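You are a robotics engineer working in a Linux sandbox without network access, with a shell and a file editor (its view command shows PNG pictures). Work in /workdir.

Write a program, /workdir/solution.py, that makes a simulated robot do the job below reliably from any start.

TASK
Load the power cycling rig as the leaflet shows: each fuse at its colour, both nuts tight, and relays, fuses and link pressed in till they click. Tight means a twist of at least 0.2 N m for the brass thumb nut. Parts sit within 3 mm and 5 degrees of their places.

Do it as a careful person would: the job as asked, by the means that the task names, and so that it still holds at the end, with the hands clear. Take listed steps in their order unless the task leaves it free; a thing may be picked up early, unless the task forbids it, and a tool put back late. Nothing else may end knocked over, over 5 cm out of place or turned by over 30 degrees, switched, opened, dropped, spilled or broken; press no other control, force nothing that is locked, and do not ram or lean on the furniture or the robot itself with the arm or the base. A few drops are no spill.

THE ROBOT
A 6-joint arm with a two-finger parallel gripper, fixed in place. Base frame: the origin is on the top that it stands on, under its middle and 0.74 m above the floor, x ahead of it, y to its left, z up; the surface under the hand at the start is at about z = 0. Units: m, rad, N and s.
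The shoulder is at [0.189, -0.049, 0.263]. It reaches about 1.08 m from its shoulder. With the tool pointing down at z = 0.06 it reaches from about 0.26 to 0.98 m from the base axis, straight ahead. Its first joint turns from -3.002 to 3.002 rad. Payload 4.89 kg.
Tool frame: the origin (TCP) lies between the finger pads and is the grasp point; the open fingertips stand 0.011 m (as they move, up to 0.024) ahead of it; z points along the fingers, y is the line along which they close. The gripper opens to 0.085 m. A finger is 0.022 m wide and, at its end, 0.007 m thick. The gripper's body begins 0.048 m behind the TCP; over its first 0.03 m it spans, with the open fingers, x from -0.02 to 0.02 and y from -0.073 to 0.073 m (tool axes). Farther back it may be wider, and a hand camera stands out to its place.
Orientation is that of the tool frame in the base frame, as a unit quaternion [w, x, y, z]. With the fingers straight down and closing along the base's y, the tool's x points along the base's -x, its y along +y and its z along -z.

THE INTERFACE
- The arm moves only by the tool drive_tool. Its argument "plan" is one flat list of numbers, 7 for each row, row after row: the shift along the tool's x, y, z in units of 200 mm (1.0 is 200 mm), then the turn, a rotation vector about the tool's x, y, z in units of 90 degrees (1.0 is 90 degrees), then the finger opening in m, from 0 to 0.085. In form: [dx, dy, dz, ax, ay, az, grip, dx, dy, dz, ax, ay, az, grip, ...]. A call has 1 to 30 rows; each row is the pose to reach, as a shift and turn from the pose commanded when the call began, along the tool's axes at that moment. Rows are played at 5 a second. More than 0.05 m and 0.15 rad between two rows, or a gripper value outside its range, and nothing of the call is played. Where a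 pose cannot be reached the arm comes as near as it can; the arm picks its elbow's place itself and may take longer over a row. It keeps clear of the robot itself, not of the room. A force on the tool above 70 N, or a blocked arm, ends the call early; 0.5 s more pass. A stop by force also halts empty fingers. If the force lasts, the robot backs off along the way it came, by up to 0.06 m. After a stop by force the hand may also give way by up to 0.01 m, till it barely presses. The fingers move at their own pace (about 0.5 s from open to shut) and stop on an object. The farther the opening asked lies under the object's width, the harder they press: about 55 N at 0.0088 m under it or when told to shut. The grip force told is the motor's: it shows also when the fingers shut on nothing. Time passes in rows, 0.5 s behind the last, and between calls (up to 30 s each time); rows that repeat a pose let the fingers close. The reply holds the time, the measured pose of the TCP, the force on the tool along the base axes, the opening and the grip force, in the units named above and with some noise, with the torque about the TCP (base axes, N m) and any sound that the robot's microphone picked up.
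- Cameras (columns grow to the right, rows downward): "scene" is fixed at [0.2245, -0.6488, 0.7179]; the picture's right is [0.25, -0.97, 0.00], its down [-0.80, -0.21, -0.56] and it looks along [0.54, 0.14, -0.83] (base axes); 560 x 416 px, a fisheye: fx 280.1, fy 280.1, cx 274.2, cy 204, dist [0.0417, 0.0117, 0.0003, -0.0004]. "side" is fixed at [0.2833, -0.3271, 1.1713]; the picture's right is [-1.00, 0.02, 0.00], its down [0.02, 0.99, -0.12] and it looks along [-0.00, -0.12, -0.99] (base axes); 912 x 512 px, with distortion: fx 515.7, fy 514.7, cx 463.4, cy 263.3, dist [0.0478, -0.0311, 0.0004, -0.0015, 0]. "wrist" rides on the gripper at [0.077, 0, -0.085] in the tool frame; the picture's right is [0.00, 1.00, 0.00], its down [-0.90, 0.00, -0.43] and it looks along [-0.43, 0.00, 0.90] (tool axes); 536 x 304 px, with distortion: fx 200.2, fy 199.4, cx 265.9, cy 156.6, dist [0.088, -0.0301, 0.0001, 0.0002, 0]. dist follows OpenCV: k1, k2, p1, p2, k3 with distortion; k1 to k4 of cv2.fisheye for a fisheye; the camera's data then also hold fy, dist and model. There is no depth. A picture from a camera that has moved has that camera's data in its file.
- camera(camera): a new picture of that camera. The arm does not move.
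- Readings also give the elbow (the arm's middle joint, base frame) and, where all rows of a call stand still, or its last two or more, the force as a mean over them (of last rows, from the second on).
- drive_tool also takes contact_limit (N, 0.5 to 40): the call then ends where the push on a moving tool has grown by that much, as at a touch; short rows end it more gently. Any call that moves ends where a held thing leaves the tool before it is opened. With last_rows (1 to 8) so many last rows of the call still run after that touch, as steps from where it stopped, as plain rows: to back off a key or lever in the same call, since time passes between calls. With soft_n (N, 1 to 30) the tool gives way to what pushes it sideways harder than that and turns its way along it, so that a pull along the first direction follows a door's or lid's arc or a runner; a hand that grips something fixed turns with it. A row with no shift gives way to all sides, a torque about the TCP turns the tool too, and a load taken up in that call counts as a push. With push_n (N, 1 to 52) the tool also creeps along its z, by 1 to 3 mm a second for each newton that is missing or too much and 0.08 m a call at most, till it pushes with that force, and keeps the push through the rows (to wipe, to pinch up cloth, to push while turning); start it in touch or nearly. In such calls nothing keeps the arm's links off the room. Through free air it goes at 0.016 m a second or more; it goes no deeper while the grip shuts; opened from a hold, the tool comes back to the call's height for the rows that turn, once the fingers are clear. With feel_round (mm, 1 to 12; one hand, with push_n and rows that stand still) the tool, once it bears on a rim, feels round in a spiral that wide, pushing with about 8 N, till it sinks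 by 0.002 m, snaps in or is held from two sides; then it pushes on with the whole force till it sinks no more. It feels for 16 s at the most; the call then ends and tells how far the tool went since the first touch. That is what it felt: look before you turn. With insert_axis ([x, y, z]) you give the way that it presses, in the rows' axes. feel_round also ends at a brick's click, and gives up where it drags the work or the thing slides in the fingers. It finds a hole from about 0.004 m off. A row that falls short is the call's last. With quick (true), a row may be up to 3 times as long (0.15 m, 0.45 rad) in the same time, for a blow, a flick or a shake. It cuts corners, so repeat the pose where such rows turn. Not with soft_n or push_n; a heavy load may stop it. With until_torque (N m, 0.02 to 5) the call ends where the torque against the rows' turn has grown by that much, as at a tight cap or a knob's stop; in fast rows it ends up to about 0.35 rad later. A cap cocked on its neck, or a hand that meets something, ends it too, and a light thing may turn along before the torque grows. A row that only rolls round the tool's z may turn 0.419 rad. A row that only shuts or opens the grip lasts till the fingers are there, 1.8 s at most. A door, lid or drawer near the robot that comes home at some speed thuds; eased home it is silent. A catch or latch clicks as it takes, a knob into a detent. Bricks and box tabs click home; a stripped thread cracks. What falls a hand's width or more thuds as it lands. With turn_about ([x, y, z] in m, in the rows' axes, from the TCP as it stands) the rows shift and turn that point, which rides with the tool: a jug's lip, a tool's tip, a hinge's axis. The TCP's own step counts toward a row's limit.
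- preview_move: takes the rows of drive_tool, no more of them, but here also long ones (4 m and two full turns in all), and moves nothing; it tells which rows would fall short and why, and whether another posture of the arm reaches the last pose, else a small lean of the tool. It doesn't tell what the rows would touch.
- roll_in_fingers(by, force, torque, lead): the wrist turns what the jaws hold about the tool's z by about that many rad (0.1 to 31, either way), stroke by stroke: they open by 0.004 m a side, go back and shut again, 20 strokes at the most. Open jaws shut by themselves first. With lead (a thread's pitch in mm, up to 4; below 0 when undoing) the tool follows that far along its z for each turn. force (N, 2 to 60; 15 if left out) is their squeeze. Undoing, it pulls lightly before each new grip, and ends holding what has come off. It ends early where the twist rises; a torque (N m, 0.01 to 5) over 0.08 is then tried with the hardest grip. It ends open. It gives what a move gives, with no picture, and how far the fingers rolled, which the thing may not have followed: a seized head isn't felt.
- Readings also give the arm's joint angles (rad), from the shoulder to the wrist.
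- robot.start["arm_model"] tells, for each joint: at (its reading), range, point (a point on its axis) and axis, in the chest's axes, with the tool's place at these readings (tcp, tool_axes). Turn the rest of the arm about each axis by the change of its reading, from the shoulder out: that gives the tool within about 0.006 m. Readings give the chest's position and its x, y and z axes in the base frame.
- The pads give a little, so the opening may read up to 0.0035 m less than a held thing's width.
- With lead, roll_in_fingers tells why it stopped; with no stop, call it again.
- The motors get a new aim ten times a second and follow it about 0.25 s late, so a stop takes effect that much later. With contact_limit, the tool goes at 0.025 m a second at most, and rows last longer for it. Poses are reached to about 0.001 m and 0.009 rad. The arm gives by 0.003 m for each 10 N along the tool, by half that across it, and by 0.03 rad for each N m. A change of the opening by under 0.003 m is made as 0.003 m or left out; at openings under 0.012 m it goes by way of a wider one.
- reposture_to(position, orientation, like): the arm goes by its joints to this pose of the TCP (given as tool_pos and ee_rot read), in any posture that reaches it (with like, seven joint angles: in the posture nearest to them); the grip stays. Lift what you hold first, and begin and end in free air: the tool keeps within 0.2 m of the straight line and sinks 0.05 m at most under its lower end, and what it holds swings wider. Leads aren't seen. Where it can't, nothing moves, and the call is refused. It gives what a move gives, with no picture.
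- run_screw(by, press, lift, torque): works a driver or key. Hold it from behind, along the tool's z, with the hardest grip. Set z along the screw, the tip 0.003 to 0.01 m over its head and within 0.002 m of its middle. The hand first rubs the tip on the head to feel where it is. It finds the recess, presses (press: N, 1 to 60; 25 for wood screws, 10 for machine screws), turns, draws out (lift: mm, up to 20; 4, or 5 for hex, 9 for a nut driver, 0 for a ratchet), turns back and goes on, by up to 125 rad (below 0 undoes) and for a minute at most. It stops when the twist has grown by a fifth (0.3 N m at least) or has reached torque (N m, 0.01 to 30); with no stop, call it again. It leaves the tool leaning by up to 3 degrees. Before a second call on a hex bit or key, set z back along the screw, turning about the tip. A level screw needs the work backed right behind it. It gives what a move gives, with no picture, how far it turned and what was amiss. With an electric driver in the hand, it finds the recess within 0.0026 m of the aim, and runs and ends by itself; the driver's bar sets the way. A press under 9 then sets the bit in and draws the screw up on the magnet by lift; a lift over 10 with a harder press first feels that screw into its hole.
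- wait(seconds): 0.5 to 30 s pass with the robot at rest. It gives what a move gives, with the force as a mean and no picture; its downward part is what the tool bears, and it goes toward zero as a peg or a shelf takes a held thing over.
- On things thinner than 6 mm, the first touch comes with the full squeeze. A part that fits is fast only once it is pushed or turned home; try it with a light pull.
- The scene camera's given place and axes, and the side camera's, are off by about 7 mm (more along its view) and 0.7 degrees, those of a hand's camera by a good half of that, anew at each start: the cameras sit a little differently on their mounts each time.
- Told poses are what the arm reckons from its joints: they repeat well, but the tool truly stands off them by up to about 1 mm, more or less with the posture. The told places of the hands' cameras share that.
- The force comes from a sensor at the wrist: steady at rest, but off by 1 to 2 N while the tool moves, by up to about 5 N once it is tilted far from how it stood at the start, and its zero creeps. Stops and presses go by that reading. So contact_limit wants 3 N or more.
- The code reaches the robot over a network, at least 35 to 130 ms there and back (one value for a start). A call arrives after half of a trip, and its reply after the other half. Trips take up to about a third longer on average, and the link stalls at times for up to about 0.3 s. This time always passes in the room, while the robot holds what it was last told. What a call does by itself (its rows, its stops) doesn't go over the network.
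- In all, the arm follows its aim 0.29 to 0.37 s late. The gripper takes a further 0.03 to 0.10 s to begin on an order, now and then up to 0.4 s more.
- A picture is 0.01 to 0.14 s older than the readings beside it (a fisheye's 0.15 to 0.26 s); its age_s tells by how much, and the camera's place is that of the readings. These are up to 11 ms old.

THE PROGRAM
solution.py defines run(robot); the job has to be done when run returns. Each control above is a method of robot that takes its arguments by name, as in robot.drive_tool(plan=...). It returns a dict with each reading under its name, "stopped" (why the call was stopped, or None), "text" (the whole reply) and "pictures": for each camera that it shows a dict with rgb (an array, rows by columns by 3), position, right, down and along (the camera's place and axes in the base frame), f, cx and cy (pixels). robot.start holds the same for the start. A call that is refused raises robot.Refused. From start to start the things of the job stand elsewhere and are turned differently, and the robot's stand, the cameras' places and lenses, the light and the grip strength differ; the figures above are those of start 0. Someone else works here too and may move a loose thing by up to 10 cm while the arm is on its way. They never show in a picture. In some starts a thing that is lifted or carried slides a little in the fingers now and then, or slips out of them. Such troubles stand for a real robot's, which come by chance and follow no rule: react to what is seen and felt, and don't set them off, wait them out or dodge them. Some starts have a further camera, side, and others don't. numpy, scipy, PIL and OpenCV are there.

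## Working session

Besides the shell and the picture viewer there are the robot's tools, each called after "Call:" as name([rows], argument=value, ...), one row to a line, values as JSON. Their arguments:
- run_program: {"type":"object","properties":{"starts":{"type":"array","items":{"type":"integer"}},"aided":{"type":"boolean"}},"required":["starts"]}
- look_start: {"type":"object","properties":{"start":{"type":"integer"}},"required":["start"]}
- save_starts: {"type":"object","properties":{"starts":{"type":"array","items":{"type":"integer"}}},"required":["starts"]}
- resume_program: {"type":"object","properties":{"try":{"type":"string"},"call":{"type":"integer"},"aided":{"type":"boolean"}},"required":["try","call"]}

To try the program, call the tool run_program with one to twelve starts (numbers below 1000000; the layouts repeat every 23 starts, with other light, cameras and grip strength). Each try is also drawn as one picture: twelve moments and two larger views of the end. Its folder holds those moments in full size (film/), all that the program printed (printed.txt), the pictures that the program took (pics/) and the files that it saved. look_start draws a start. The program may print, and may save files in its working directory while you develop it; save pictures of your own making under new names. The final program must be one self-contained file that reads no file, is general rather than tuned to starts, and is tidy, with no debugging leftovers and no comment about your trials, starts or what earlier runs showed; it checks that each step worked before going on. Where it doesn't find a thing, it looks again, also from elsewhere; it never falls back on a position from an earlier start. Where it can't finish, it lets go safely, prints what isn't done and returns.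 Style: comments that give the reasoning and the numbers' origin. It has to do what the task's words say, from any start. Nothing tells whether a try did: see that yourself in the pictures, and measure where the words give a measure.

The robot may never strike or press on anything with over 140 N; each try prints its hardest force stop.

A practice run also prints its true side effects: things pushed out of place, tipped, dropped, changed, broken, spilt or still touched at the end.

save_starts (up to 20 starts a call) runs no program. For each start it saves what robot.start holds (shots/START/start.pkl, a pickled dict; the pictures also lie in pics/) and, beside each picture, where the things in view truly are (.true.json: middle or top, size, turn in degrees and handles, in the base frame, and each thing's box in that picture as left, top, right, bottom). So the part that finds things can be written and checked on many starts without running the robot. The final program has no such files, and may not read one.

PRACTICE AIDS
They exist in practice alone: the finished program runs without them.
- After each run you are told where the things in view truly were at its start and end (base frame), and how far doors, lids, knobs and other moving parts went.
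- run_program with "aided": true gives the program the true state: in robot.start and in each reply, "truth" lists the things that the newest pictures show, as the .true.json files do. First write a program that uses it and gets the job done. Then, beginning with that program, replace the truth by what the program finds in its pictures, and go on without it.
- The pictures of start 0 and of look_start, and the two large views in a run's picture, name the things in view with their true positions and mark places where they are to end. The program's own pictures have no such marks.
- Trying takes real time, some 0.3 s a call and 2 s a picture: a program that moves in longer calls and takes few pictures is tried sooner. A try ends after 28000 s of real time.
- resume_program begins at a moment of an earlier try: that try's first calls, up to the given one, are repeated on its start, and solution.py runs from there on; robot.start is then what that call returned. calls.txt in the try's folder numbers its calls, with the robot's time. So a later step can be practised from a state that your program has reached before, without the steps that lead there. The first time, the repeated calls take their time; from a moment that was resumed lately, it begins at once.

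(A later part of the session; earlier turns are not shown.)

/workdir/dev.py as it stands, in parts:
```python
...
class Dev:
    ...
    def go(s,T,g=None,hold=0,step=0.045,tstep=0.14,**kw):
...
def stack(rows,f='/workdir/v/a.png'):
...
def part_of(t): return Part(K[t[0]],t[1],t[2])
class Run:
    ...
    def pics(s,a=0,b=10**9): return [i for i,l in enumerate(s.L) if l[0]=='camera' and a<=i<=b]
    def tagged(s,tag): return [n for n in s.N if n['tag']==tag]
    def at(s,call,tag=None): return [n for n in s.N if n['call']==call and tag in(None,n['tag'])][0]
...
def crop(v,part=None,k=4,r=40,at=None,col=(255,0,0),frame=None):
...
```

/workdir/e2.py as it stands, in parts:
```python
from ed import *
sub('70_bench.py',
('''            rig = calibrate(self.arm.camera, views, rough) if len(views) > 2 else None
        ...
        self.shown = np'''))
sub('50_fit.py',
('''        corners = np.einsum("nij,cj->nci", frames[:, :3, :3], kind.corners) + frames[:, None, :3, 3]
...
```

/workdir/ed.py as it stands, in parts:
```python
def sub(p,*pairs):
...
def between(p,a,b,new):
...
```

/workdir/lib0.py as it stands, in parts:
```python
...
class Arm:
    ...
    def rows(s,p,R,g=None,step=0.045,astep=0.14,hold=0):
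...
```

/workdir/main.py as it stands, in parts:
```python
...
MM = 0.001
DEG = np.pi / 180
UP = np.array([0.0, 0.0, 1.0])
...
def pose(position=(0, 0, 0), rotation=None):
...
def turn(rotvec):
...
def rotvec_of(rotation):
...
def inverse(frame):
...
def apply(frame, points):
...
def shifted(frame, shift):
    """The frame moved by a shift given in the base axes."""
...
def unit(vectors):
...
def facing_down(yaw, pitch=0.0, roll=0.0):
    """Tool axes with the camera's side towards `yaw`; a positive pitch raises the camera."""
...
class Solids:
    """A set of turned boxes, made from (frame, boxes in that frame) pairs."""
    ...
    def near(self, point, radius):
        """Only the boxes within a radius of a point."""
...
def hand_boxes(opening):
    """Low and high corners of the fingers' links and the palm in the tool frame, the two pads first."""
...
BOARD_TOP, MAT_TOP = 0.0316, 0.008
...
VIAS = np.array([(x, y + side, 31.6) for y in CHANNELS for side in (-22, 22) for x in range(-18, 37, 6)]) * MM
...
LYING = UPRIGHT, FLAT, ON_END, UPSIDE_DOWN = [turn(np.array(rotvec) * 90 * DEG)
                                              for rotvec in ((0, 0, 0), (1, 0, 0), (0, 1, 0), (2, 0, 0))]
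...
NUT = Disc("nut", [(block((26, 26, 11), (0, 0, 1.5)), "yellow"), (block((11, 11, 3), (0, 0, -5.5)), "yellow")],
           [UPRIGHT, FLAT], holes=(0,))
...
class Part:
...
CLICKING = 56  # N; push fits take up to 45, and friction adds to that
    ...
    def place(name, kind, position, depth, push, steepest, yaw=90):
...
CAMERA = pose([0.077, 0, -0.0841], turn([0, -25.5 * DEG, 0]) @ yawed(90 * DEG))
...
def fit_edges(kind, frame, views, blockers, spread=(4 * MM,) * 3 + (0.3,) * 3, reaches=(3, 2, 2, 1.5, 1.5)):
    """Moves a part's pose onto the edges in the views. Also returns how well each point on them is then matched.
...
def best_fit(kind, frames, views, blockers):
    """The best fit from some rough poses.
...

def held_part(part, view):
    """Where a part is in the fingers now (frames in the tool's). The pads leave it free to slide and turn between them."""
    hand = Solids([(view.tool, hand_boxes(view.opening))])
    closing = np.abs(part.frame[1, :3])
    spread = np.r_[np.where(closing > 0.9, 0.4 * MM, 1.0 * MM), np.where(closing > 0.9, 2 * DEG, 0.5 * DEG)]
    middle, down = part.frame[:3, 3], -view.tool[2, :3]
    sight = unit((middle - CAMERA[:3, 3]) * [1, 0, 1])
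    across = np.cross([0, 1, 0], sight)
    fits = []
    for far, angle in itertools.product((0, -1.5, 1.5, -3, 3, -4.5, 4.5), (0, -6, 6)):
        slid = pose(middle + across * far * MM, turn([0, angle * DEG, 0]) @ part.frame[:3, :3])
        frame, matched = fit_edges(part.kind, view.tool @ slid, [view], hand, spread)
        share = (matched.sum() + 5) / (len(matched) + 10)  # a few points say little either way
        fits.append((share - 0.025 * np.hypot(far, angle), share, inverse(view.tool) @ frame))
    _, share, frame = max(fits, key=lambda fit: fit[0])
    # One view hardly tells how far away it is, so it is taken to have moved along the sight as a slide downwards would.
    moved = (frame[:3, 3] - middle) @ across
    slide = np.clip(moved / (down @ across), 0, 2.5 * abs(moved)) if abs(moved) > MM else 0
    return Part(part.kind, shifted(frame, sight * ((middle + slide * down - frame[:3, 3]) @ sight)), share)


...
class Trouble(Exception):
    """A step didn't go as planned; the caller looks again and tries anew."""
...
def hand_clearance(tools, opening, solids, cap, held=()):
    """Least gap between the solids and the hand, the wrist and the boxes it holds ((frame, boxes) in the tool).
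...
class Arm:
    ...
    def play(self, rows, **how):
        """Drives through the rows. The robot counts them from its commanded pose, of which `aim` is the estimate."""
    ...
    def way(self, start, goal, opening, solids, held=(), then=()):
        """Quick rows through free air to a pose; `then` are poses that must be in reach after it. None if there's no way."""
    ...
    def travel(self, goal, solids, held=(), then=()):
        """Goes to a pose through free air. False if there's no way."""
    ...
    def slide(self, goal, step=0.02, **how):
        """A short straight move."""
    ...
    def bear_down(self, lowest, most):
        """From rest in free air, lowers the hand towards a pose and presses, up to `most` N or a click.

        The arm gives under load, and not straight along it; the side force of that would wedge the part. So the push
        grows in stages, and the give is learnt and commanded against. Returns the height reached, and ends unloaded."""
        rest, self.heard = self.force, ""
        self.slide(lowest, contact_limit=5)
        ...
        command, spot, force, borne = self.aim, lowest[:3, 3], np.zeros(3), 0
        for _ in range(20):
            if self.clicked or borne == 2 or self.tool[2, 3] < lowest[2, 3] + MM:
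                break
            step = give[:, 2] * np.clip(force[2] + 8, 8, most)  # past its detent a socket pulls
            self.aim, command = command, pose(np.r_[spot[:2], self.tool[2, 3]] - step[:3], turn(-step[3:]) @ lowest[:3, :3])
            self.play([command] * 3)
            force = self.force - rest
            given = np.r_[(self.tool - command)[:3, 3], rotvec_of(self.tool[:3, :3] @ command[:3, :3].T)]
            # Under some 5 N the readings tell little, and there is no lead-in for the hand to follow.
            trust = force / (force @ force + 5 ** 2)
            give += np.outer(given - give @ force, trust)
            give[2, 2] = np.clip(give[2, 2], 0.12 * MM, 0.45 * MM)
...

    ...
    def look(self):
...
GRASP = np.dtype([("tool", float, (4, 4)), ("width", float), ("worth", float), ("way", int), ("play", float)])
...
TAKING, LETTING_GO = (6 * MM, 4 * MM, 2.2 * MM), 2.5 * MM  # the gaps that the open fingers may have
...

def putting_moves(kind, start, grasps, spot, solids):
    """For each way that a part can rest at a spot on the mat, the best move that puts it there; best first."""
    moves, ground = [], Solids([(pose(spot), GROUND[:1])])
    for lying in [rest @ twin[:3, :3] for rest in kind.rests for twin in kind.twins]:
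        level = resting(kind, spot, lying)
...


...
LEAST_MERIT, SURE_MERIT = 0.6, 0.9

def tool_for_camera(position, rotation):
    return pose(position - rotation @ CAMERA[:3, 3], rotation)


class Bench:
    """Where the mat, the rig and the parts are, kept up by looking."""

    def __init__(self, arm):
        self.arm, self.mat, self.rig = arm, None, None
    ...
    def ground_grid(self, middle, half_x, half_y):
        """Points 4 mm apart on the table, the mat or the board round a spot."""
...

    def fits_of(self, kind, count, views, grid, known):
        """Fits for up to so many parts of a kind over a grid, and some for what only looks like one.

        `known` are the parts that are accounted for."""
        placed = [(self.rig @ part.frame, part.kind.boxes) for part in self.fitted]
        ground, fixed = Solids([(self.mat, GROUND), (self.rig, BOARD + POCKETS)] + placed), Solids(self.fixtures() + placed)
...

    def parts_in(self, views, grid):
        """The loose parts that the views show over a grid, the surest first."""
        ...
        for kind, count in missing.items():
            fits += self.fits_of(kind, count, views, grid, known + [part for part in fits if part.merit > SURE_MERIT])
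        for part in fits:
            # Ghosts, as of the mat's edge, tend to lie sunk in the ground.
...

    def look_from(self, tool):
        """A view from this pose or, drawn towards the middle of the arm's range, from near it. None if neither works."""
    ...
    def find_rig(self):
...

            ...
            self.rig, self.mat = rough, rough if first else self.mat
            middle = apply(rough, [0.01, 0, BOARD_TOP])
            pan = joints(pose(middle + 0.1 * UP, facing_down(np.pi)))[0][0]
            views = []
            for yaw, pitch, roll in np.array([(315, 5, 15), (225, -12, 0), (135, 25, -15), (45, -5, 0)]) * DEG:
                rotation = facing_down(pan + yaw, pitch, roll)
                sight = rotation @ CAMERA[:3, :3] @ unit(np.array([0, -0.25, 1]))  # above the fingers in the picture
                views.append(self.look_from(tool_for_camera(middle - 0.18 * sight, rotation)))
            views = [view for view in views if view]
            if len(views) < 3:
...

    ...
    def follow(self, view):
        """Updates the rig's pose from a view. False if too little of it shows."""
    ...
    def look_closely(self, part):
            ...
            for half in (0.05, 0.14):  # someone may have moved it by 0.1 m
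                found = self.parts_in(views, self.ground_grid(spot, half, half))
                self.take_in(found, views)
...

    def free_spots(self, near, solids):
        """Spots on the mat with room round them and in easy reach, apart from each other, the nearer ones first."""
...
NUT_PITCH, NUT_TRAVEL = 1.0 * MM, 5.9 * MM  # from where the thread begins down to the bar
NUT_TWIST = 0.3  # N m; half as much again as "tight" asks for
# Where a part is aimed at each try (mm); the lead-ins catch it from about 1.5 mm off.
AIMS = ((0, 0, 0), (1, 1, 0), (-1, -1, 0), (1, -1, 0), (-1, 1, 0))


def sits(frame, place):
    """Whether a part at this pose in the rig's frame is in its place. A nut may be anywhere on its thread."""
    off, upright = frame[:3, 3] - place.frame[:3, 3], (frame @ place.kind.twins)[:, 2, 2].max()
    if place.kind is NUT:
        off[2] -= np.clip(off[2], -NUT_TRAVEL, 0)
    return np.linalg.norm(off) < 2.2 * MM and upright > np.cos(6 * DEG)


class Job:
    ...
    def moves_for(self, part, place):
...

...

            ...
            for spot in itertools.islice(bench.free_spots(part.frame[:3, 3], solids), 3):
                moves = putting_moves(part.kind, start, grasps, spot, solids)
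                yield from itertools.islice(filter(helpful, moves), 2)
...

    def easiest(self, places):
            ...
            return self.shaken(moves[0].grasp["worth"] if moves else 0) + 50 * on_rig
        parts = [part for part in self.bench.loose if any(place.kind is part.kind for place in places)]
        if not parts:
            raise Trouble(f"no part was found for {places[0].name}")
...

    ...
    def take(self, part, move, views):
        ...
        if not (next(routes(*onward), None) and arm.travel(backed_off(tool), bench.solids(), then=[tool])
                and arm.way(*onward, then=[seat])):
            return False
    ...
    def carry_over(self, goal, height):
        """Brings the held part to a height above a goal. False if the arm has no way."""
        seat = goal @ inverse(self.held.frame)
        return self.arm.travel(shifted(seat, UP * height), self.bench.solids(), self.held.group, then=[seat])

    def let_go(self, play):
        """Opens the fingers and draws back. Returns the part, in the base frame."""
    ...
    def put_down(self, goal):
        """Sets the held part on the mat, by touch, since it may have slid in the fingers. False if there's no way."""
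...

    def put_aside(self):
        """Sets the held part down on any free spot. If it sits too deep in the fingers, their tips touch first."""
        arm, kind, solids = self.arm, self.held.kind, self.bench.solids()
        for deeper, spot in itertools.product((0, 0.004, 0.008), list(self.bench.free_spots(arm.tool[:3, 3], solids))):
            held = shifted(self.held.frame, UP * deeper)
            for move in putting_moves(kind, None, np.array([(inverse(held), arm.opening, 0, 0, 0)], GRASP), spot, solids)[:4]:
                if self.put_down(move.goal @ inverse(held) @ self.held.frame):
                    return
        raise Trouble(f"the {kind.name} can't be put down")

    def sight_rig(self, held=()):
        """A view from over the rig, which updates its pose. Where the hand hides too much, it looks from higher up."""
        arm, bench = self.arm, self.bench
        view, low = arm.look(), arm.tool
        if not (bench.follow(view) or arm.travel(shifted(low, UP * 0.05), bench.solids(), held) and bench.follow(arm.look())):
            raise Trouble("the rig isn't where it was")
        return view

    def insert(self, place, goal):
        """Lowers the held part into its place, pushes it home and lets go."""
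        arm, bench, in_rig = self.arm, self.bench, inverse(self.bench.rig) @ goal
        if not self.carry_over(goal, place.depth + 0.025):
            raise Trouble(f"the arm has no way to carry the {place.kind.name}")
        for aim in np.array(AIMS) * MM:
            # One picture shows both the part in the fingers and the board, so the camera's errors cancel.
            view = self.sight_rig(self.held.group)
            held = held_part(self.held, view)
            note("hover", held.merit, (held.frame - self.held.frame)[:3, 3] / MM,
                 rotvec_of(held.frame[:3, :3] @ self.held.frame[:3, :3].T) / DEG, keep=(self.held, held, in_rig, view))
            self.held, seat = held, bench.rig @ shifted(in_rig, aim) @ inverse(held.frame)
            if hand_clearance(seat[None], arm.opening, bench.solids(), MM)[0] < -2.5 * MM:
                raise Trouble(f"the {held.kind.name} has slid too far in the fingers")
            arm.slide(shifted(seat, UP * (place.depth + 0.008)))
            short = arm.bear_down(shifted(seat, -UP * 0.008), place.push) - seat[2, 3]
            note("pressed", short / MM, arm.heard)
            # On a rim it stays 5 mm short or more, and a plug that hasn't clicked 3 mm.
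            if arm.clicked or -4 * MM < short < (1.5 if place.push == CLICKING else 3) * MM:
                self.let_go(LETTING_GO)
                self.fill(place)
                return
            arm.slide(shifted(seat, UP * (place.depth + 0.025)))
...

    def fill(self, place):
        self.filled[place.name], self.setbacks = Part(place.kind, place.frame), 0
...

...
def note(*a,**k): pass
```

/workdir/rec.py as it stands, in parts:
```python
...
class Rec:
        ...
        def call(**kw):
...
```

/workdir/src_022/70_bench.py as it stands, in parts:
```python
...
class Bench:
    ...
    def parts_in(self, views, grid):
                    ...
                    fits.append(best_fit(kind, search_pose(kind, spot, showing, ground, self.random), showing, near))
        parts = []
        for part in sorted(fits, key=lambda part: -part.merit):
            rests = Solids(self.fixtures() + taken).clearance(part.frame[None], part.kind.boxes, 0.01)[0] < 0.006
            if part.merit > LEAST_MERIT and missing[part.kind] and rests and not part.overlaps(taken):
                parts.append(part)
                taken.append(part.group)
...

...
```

```bash
cd /workdir; export OMP_NUM_THREADS=1 OPENBLAS_NUM_THREADS=1; cat > e3.py <<'E'
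from ed import *
between('50_fit.py','def held_part(','    # One view hardly','''def held_part(part, view, trust):
    """Where a part is in the fingers now (frames in the tool's). The pads leave it free to slide and turn.

    An edge behind it may pass for one of its own, so the picture has to outweigh the `trust` in its known pose."""
    hand, closing = Solids([(view.tool, hand_boxes(view.opening))]), np.abs(part.frame[1, :3]) > 0.9
    middle, down = part.frame[:3, 3], -view.tool[2, :3]
    sight = unit((middle - CAMERA[:3, 3]) * [1, 0, 1])
    across = np.cross([0, 1, 0], sight)
    fits = []
    for far, (angle, loose) in itertools.product(np.arange(-3, 4) * 1.5 * MM, ((0, 0.3), (0, 2), (-6, 2), (6, 2))):
        slid = pose(middle + across * far, turn([0, angle * DEG, 0]) @ part.frame[:3, :3])
        spread = np.r_[np.where(closing, 0.4, 1) * MM, np.where(closing, loose, 0.5) * DEG]
        frame, matched = fit_edges(part.kind, view.tool @ slid, [view], hand, spread)
        frame = inverse(view.tool) @ frame
        share = (matched.sum() + 5) / (len(matched) + 10)  # a few points say little either way
        change = (0.08 * abs((frame[:3, 3] - middle) @ across) / MM
                  + 0.05 * abs(rotvec_of(frame[:3, :3] @ part.frame[:3, :3].T)[1]) / DEG)
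        fits.append((share - trust * change, share, frame))
    _, share, frame = max(fits, key=lambda fit: fit[0])
''')
between('60_arm.py','        for _ in range(20):','            self.play([command] * 3)','''        for _ in range(20):
            # A hand that is led farther aside than a lead-in is wide has tipped the part, and would drag the rig.
            if (self.clicked or borne == 2 or self.tool[2, 3] < lowest[2, 3] + MM
                    or np.linalg.norm((spot - lowest[:3, 3])[:2]) > 3.5 * MM):
                break
            more = min(most - force[2], 8)
            step = give[:, 2] * max(force[2] + more, 8)
            self.aim, command = command, pose(np.r_[spot[:2] - step[:2], command[2, 3] - give[2, 2] * more],
                                              turn(-step[3:]) @ lowest[:3, :3])
''')
sub('60_arm.py',('''            # Under some 5 N the readings tell little, and there is no lead-in for the hand to follow.
            trust = force / (force @ force + 5 ** 2)
''','''            # Under some 5 N the readings tell little, nor do they where a socket pulls the plug in.
            trust = (force[2] > 0) * force / (force @ force + 5 ** 2)
'''))
sub('65_grasp.py',('''def putting_moves(kind, start, grasps, spot, solids):
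    """For each way that a part can rest at a spot on the mat, the best move that puts it there; best first."""''',
'''def putting_moves(kind, rests, start, grasps, spot, solids):
    """For each way that a part is to rest at a spot on the mat, the best move that puts it there; best first."""'''),
('for rest in kind.rests for','for rest in rests for'))
sub('70_bench.py',
('''    def fits_of(self, kind, count, views, grid, known):
        """Fits for up to so many parts of a kind over a grid, and some for what only looks like one.

        `known` are the parts that are accounted for."""
''','''    def fits_of(self, kind, count, views, grid, known, expected):
        """Fits for up to so many parts of a kind over a grid, and some for what only looks like one.

        `known` are the parts that are accounted for, `expected` those that were seen there before."""
'''),
('''        fits = []
        # One that''','''        fits = [best_fit(kind, [part.frame], views, fixed.near(part.frame[:3, 3], 0.2))
                for part in expected if part.kind is kind]
        # One that'''),
('def parts_in(self, views, grid):','def parts_in(self, views, grid, expected=()):'),
('''            fits += self.fits_of(kind, count, views, grid, known + [part for part in fits if part.merit > SURE_MERIT])
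''','''            sure = [part for part in fits if part.merit > SURE_MERIT]
            fits += self.fits_of(kind, count, views, grid, known + sure, expected)
'''),
('self.ground_grid(spot, half, half))','self.ground_grid(spot, half, half), [part])'),
('''def tool_for_camera(position, rotation):
    return pose(position - rotation @ CAMERA[:3, 3], rotation)
''','''def tool_for_camera(position, rotation):
    return pose(position - rotation @ CAMERA[:3, 3], rotation)


def tool_facing(point, rotation, distance):
    """Where a hand that is turned so sees a point from a distance, above the fingers in the picture."""
    return tool_for_camera(point - distance * rotation @ CAMERA[:3, :3] @ unit(np.array([0, -0.25, 1])), rotation)
'''),
('''                rotation = facing_down(pan + yaw, pitch, roll)
                sight = rotation @ CAMERA[:3, :3] @ unit(np.array([0, -0.25, 1]))  # above the fingers in the picture
                views.append(self.look_from(tool_for_camera(middle - 0.18 * sight, rotation)))
''','''                views.append(self.look_from(tool_facing(middle, facing_down(pan + yaw, pitch, roll), 0.18)))
'''),
('''            middle = apply(rough, [0.01, 0, BOARD_TOP])
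''','''            middle = apply(rough, VIAS.mean(0))
'''))
sub('80_job.py',
('''# Where a part is aimed at each try (mm); the lead-ins catch it from about 1.5 mm off.
AIMS = ((0, 0, 0), (1, 1, 0), (-1, -1, 0), (1, -1, 0), (-1, 1, 0))
''','''# Each try at a place: where the part is aimed (mm), and the trust that it is still held as it was taken.
# The lead-ins catch it from about 1.5 mm off.
TRIES = (((0, 0), 1), ((0, 0), 0.35), ((1, 1), 1), ((-1, -1), 1), ((1, -1), 0.6), ((-1, 1), 0.6))
OVERTRAVEL = 0.012  # how far beyond a part's seat the hand may have to be told to go, since the arm gives
'''),
('''    """Whether a part at this pose in the rig's frame is in its place. A nut may be anywhere on its thread."""
    off, upright = frame[:3, 3] - place.frame[:3, 3], (frame @ place.kind.twins)[:, 2, 2].max()
    if place.kind is NUT:
        off[2] -= np.clip(off[2], -NUT_TRAVEL, 0)
    return np.linalg.norm(off) < 2.2 * MM and upright > np.cos(6 * DEG)
''','''    """Whether a part at this pose in the rig's frame is in its place. A nut may be anywhere on its thread.

    Height and tilt tell that: a part that has sunk to its seat is held to half a millimetre on all sides."""
    off, upright = frame[:3, 3] - place.frame[:3, 3], (frame @ place.kind.twins)[:, 2, 2].max()
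    lowest = -4 * MM - NUT_TRAVEL * (place.kind is NUT)
    return np.hypot(*off[:2]) < 4 * MM and lowest < off[2] < 2.2 * MM and upright > np.cos(6 * DEG)
'''),
('putting_moves(part.kind, start,','putting_moves(part.kind, part.kind.rests, start,'),
('''        parts = [part for part in self.bench.loose if any(place.kind is part.kind for place in places)]
''','''        parts = []
        for kind, count in collections.Counter(place.kind for place in places).items():
            # If more are known than there are, those that fitted worst are ghosts.
            parts += sorted((part for part in self.bench.loose if part.kind is kind), key=lambda part: -part.merit)[:count]
'''),
('arm.way(*onward, then=[seat])','arm.way(*onward, then=[shifted(seat, -UP * OVERTRAVEL)])'),
('self.held.group, then=[seat])','''self.held.group,
                               then=[shifted(seat, -UP * OVERTRAVEL)])'''))
between('80_job.py','    def put_aside(','    def fill(','''    def put_aside(self):
        """Sets the held part down on any free spot, at need so that it topples, or with the fingertips touching first."""
        arm, kind, solids = self.arm, self.held.kind, self.bench.solids()
        spots = list(self.bench.free_spots(arm.tool[:3, 3], solids))
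        for rests, deeper, spot in itertools.product((kind.rests, LYING), (0, 0.004, 0.008), spots):
            held = shifted(self.held.frame, UP * deeper)
            grasps = np.array([(inverse(held), arm.opening, 0, 0, 0)], GRASP)
            for move in putting_moves(kind, rests, None, grasps, spot, solids)[:4]:
                if self.put_down(move.goal @ inverse(held) @ self.held.frame):
                    return
        raise Trouble(f"the {kind.name} can't be put down")

    def sight_rig(self, held=()):
        """A view from over the rig, which updates its pose. Where fingers and glare hide too much, it steps back."""
        arm, bench = self.arm, self.bench
        view, here = arm.look(), arm.tool
        back = tool_facing(apply(bench.rig, VIAS.mean(0)), here[:3, :3], 0.21)
        if not bench.follow(view) and arm.travel(back, bench.solids(), held):
            if not (bench.follow(arm.look()) and arm.travel(here, bench.solids(), held)):
                raise Trouble("the rig isn't where it was")
        return view

    def insert(self, place, goal):
        """Lowers the held part into its place, pushes it home and lets go."""
        arm, bench, in_rig, taken = self.arm, self.bench, inverse(self.bench.rig) @ goal, self.held
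        if not self.carry_over(goal, place.depth + 0.025):
            raise Trouble(f"the arm has no way to carry the {taken.kind.name}")
        for aim, trust in TRIES:
            # One picture shows both the part in the fingers and the board, so the camera's errors cancel.
            view = self.sight_rig(self.held.group)
            self.held = held_part(taken, view, trust)
            note("hover", self.held.merit, (self.held.frame - taken.frame)[:3, 3] / MM,
                 rotvec_of(self.held.frame[:3, :3] @ taken.frame[:3, :3].T) / DEG, keep=(taken, self.held, in_rig, view))
            seat = bench.rig @ shifted(in_rig, np.r_[aim, 0] * MM) @ inverse(self.held.frame)
            if hand_clearance(seat[None], arm.opening, bench.solids(), MM)[0] < -2.5 * MM:
                raise Trouble(f"the {taken.kind.name} has slid too far in the fingers")
            arm.slide(shifted(seat, UP * (place.depth + 0.008)))
            short = arm.bear_down(shifted(seat, -UP * 0.008), place.push) - seat[2, 3]
            note("pressed", short / MM, arm.heard)
            # On a rim it stays 5 mm short or more. It may seem to go deeper, having slid in the fingers.
            if arm.clicked or place.push < CLICKING and -6 * MM < short < 3 * MM:
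                self.let_go(LETTING_GO)
                self.fill(place)
                return
            arm.slide(shifted(seat, UP * (place.depth + 0.025)))
            if short < 1.5 * MM:
                break  # it has given way in the fingers, and has to be taken anew
        raise Trouble(f"{place.name} doesn't go in")

''')
E
PYTHONPATH=/workdir python3 e3.py && python3 build.py; cat > t53.py <<'E'
# replay close looks with an expected part: RUN survey_call call...
from dev import *
import main; main.note=lambda *a,**k:None
R=Run('022_start54'); n=R.at(419,'survey'); rows=[]
for c in (204,373,561,627,798):
    n=[n for n in R.tagged('survey') if n['call']<c][-1]; B=R.bench(n); B.fitted=[part_of(t) for t in [m for m in R.N if m['call']<=c][-1]['fitted']]; B.colours=('orange','yellow','red','green'); V=[R.view(i,B) for i in R.pics(0,c)[-3:]]
    spot=apply(B.rig,[-.011,-.008,.043]); t=time.time(); P=[p for p in B.parts_in(V,B.ground_grid(spot,.05,.05)) if np.linalg.norm(p.frame[:3,3]-spot)<.03]
    for p in P:
        f=inverse(B.rig)@p.frame; print(c,p.kind.name,'%.2f'%p.merit,(f[:3,3]/MM).round(1),f[:3,2].round(2),f[:3,0].round(2),'%.0fs'%(time.time()-t)); rows.append([crop(v,p,3,45) for v in V])
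stack([sum(rows[k:k+2],[]) for k in range(0,len(rows),2)])
E
python3 t53.py
```

```text
204 module 0.69 [-10.4  -6.2  40.7] [ 0.07 -0.17 -0.98] [-0.55 -0.83  0.11] 12s
561 module 0.77 [-12.3  -7.4  42.5] [ 0.12 -0.11 -0.99] [ 0.39  0.92 -0.05] 11s
798 module 0.95 [-11.5  -6.9  45.5] [ 0.25 -0.12 -0.96] [ 0.37  0.93 -0.02] 13s
```

View /workdir/v/a.png

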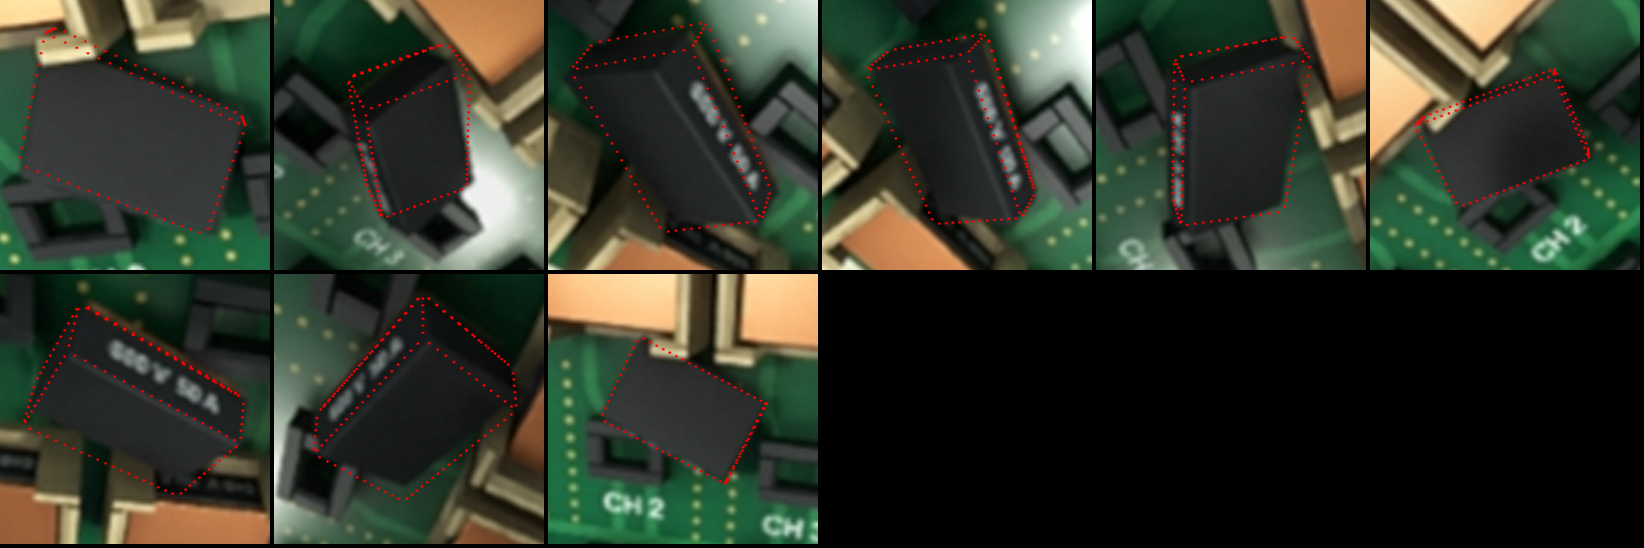

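```bash
cd /workdir && ls && cat only.json && cat solution.py && wc -l src/*.py final.py main.py
```

```text
__pycache__
ba0.py
build.py
cal0.pkl
cal13.pkl
cal15.pkl
cal23.pkl
cal24.pkl
cal25.pkl
cal26.pkl
cal27.pkl
cal28.pkl
cal29.pkl
cal30.pkl
cal31.pkl
cal32.pkl
cal33.pkl
cal34.pkl
cal35.pkl
cal37.pkl
cal5.pkl
calls.py
dev.py
devrun.py
e0.npy
e0t.npy
e1.py
e2.py
e3.py
ed.py
exp.py
fake.py
final.py
geo.py
grip0.py
kin0.py
lib0.py
main.py
mon.sh
mon.txt
mont.py
o1.txt
o2.txt
only.json
orth.py
paints.pkl
pics
rec.py
rect.py
runs
shots
show.sh
solution.py
src
src_022
src_v1
start0
t1.py
t10.py
t11.py
t12.py
t13.py
t14.py
t15.py
t16.py
t17.py
t18.py
t19.py
t2.py
t20.py
t21.py
t22.py
t23.py
t24.py
t25.py
t26.py
t27.py
t28.py
t29.py
t3.py
t30.py
t31.py
t32.py
t33.py
t34.py
t35.py
t36.py
t37.py
t4.py
t40.py
t41.py
t42.py
t43.py
t44.py
t45.py
t46.py
t47.py
t48.py
t49.py
t5.py
t50.py
t51.py
t52.py
t53.py
t6.py
t7.py
t8.py
t9.py
v
{"drops":{"54":0.2,"55":0.2,"56":0.2,"57":0.2,"58":0.2},"setbacks":12,"limit":7000}
import sys
sys.path.insert(0, '/workdir')
from devrun import run
    71 src/00_head.py
   123 src/05_solid.py
    59 src/10_model.py
   137 src/15_parts.py
    61 src/20_kin.py
    73 src/30_view.py
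   163 src/40_rig.py
    65 src/45_paint.py
   188 src/50_fit.py
   186 src/60_arm.py
   148 src/65_grasp.py
   243 src/70_bench.py
   362 src/80_job.py
  1887 final.py
  1906 main.py
  5672 total
```

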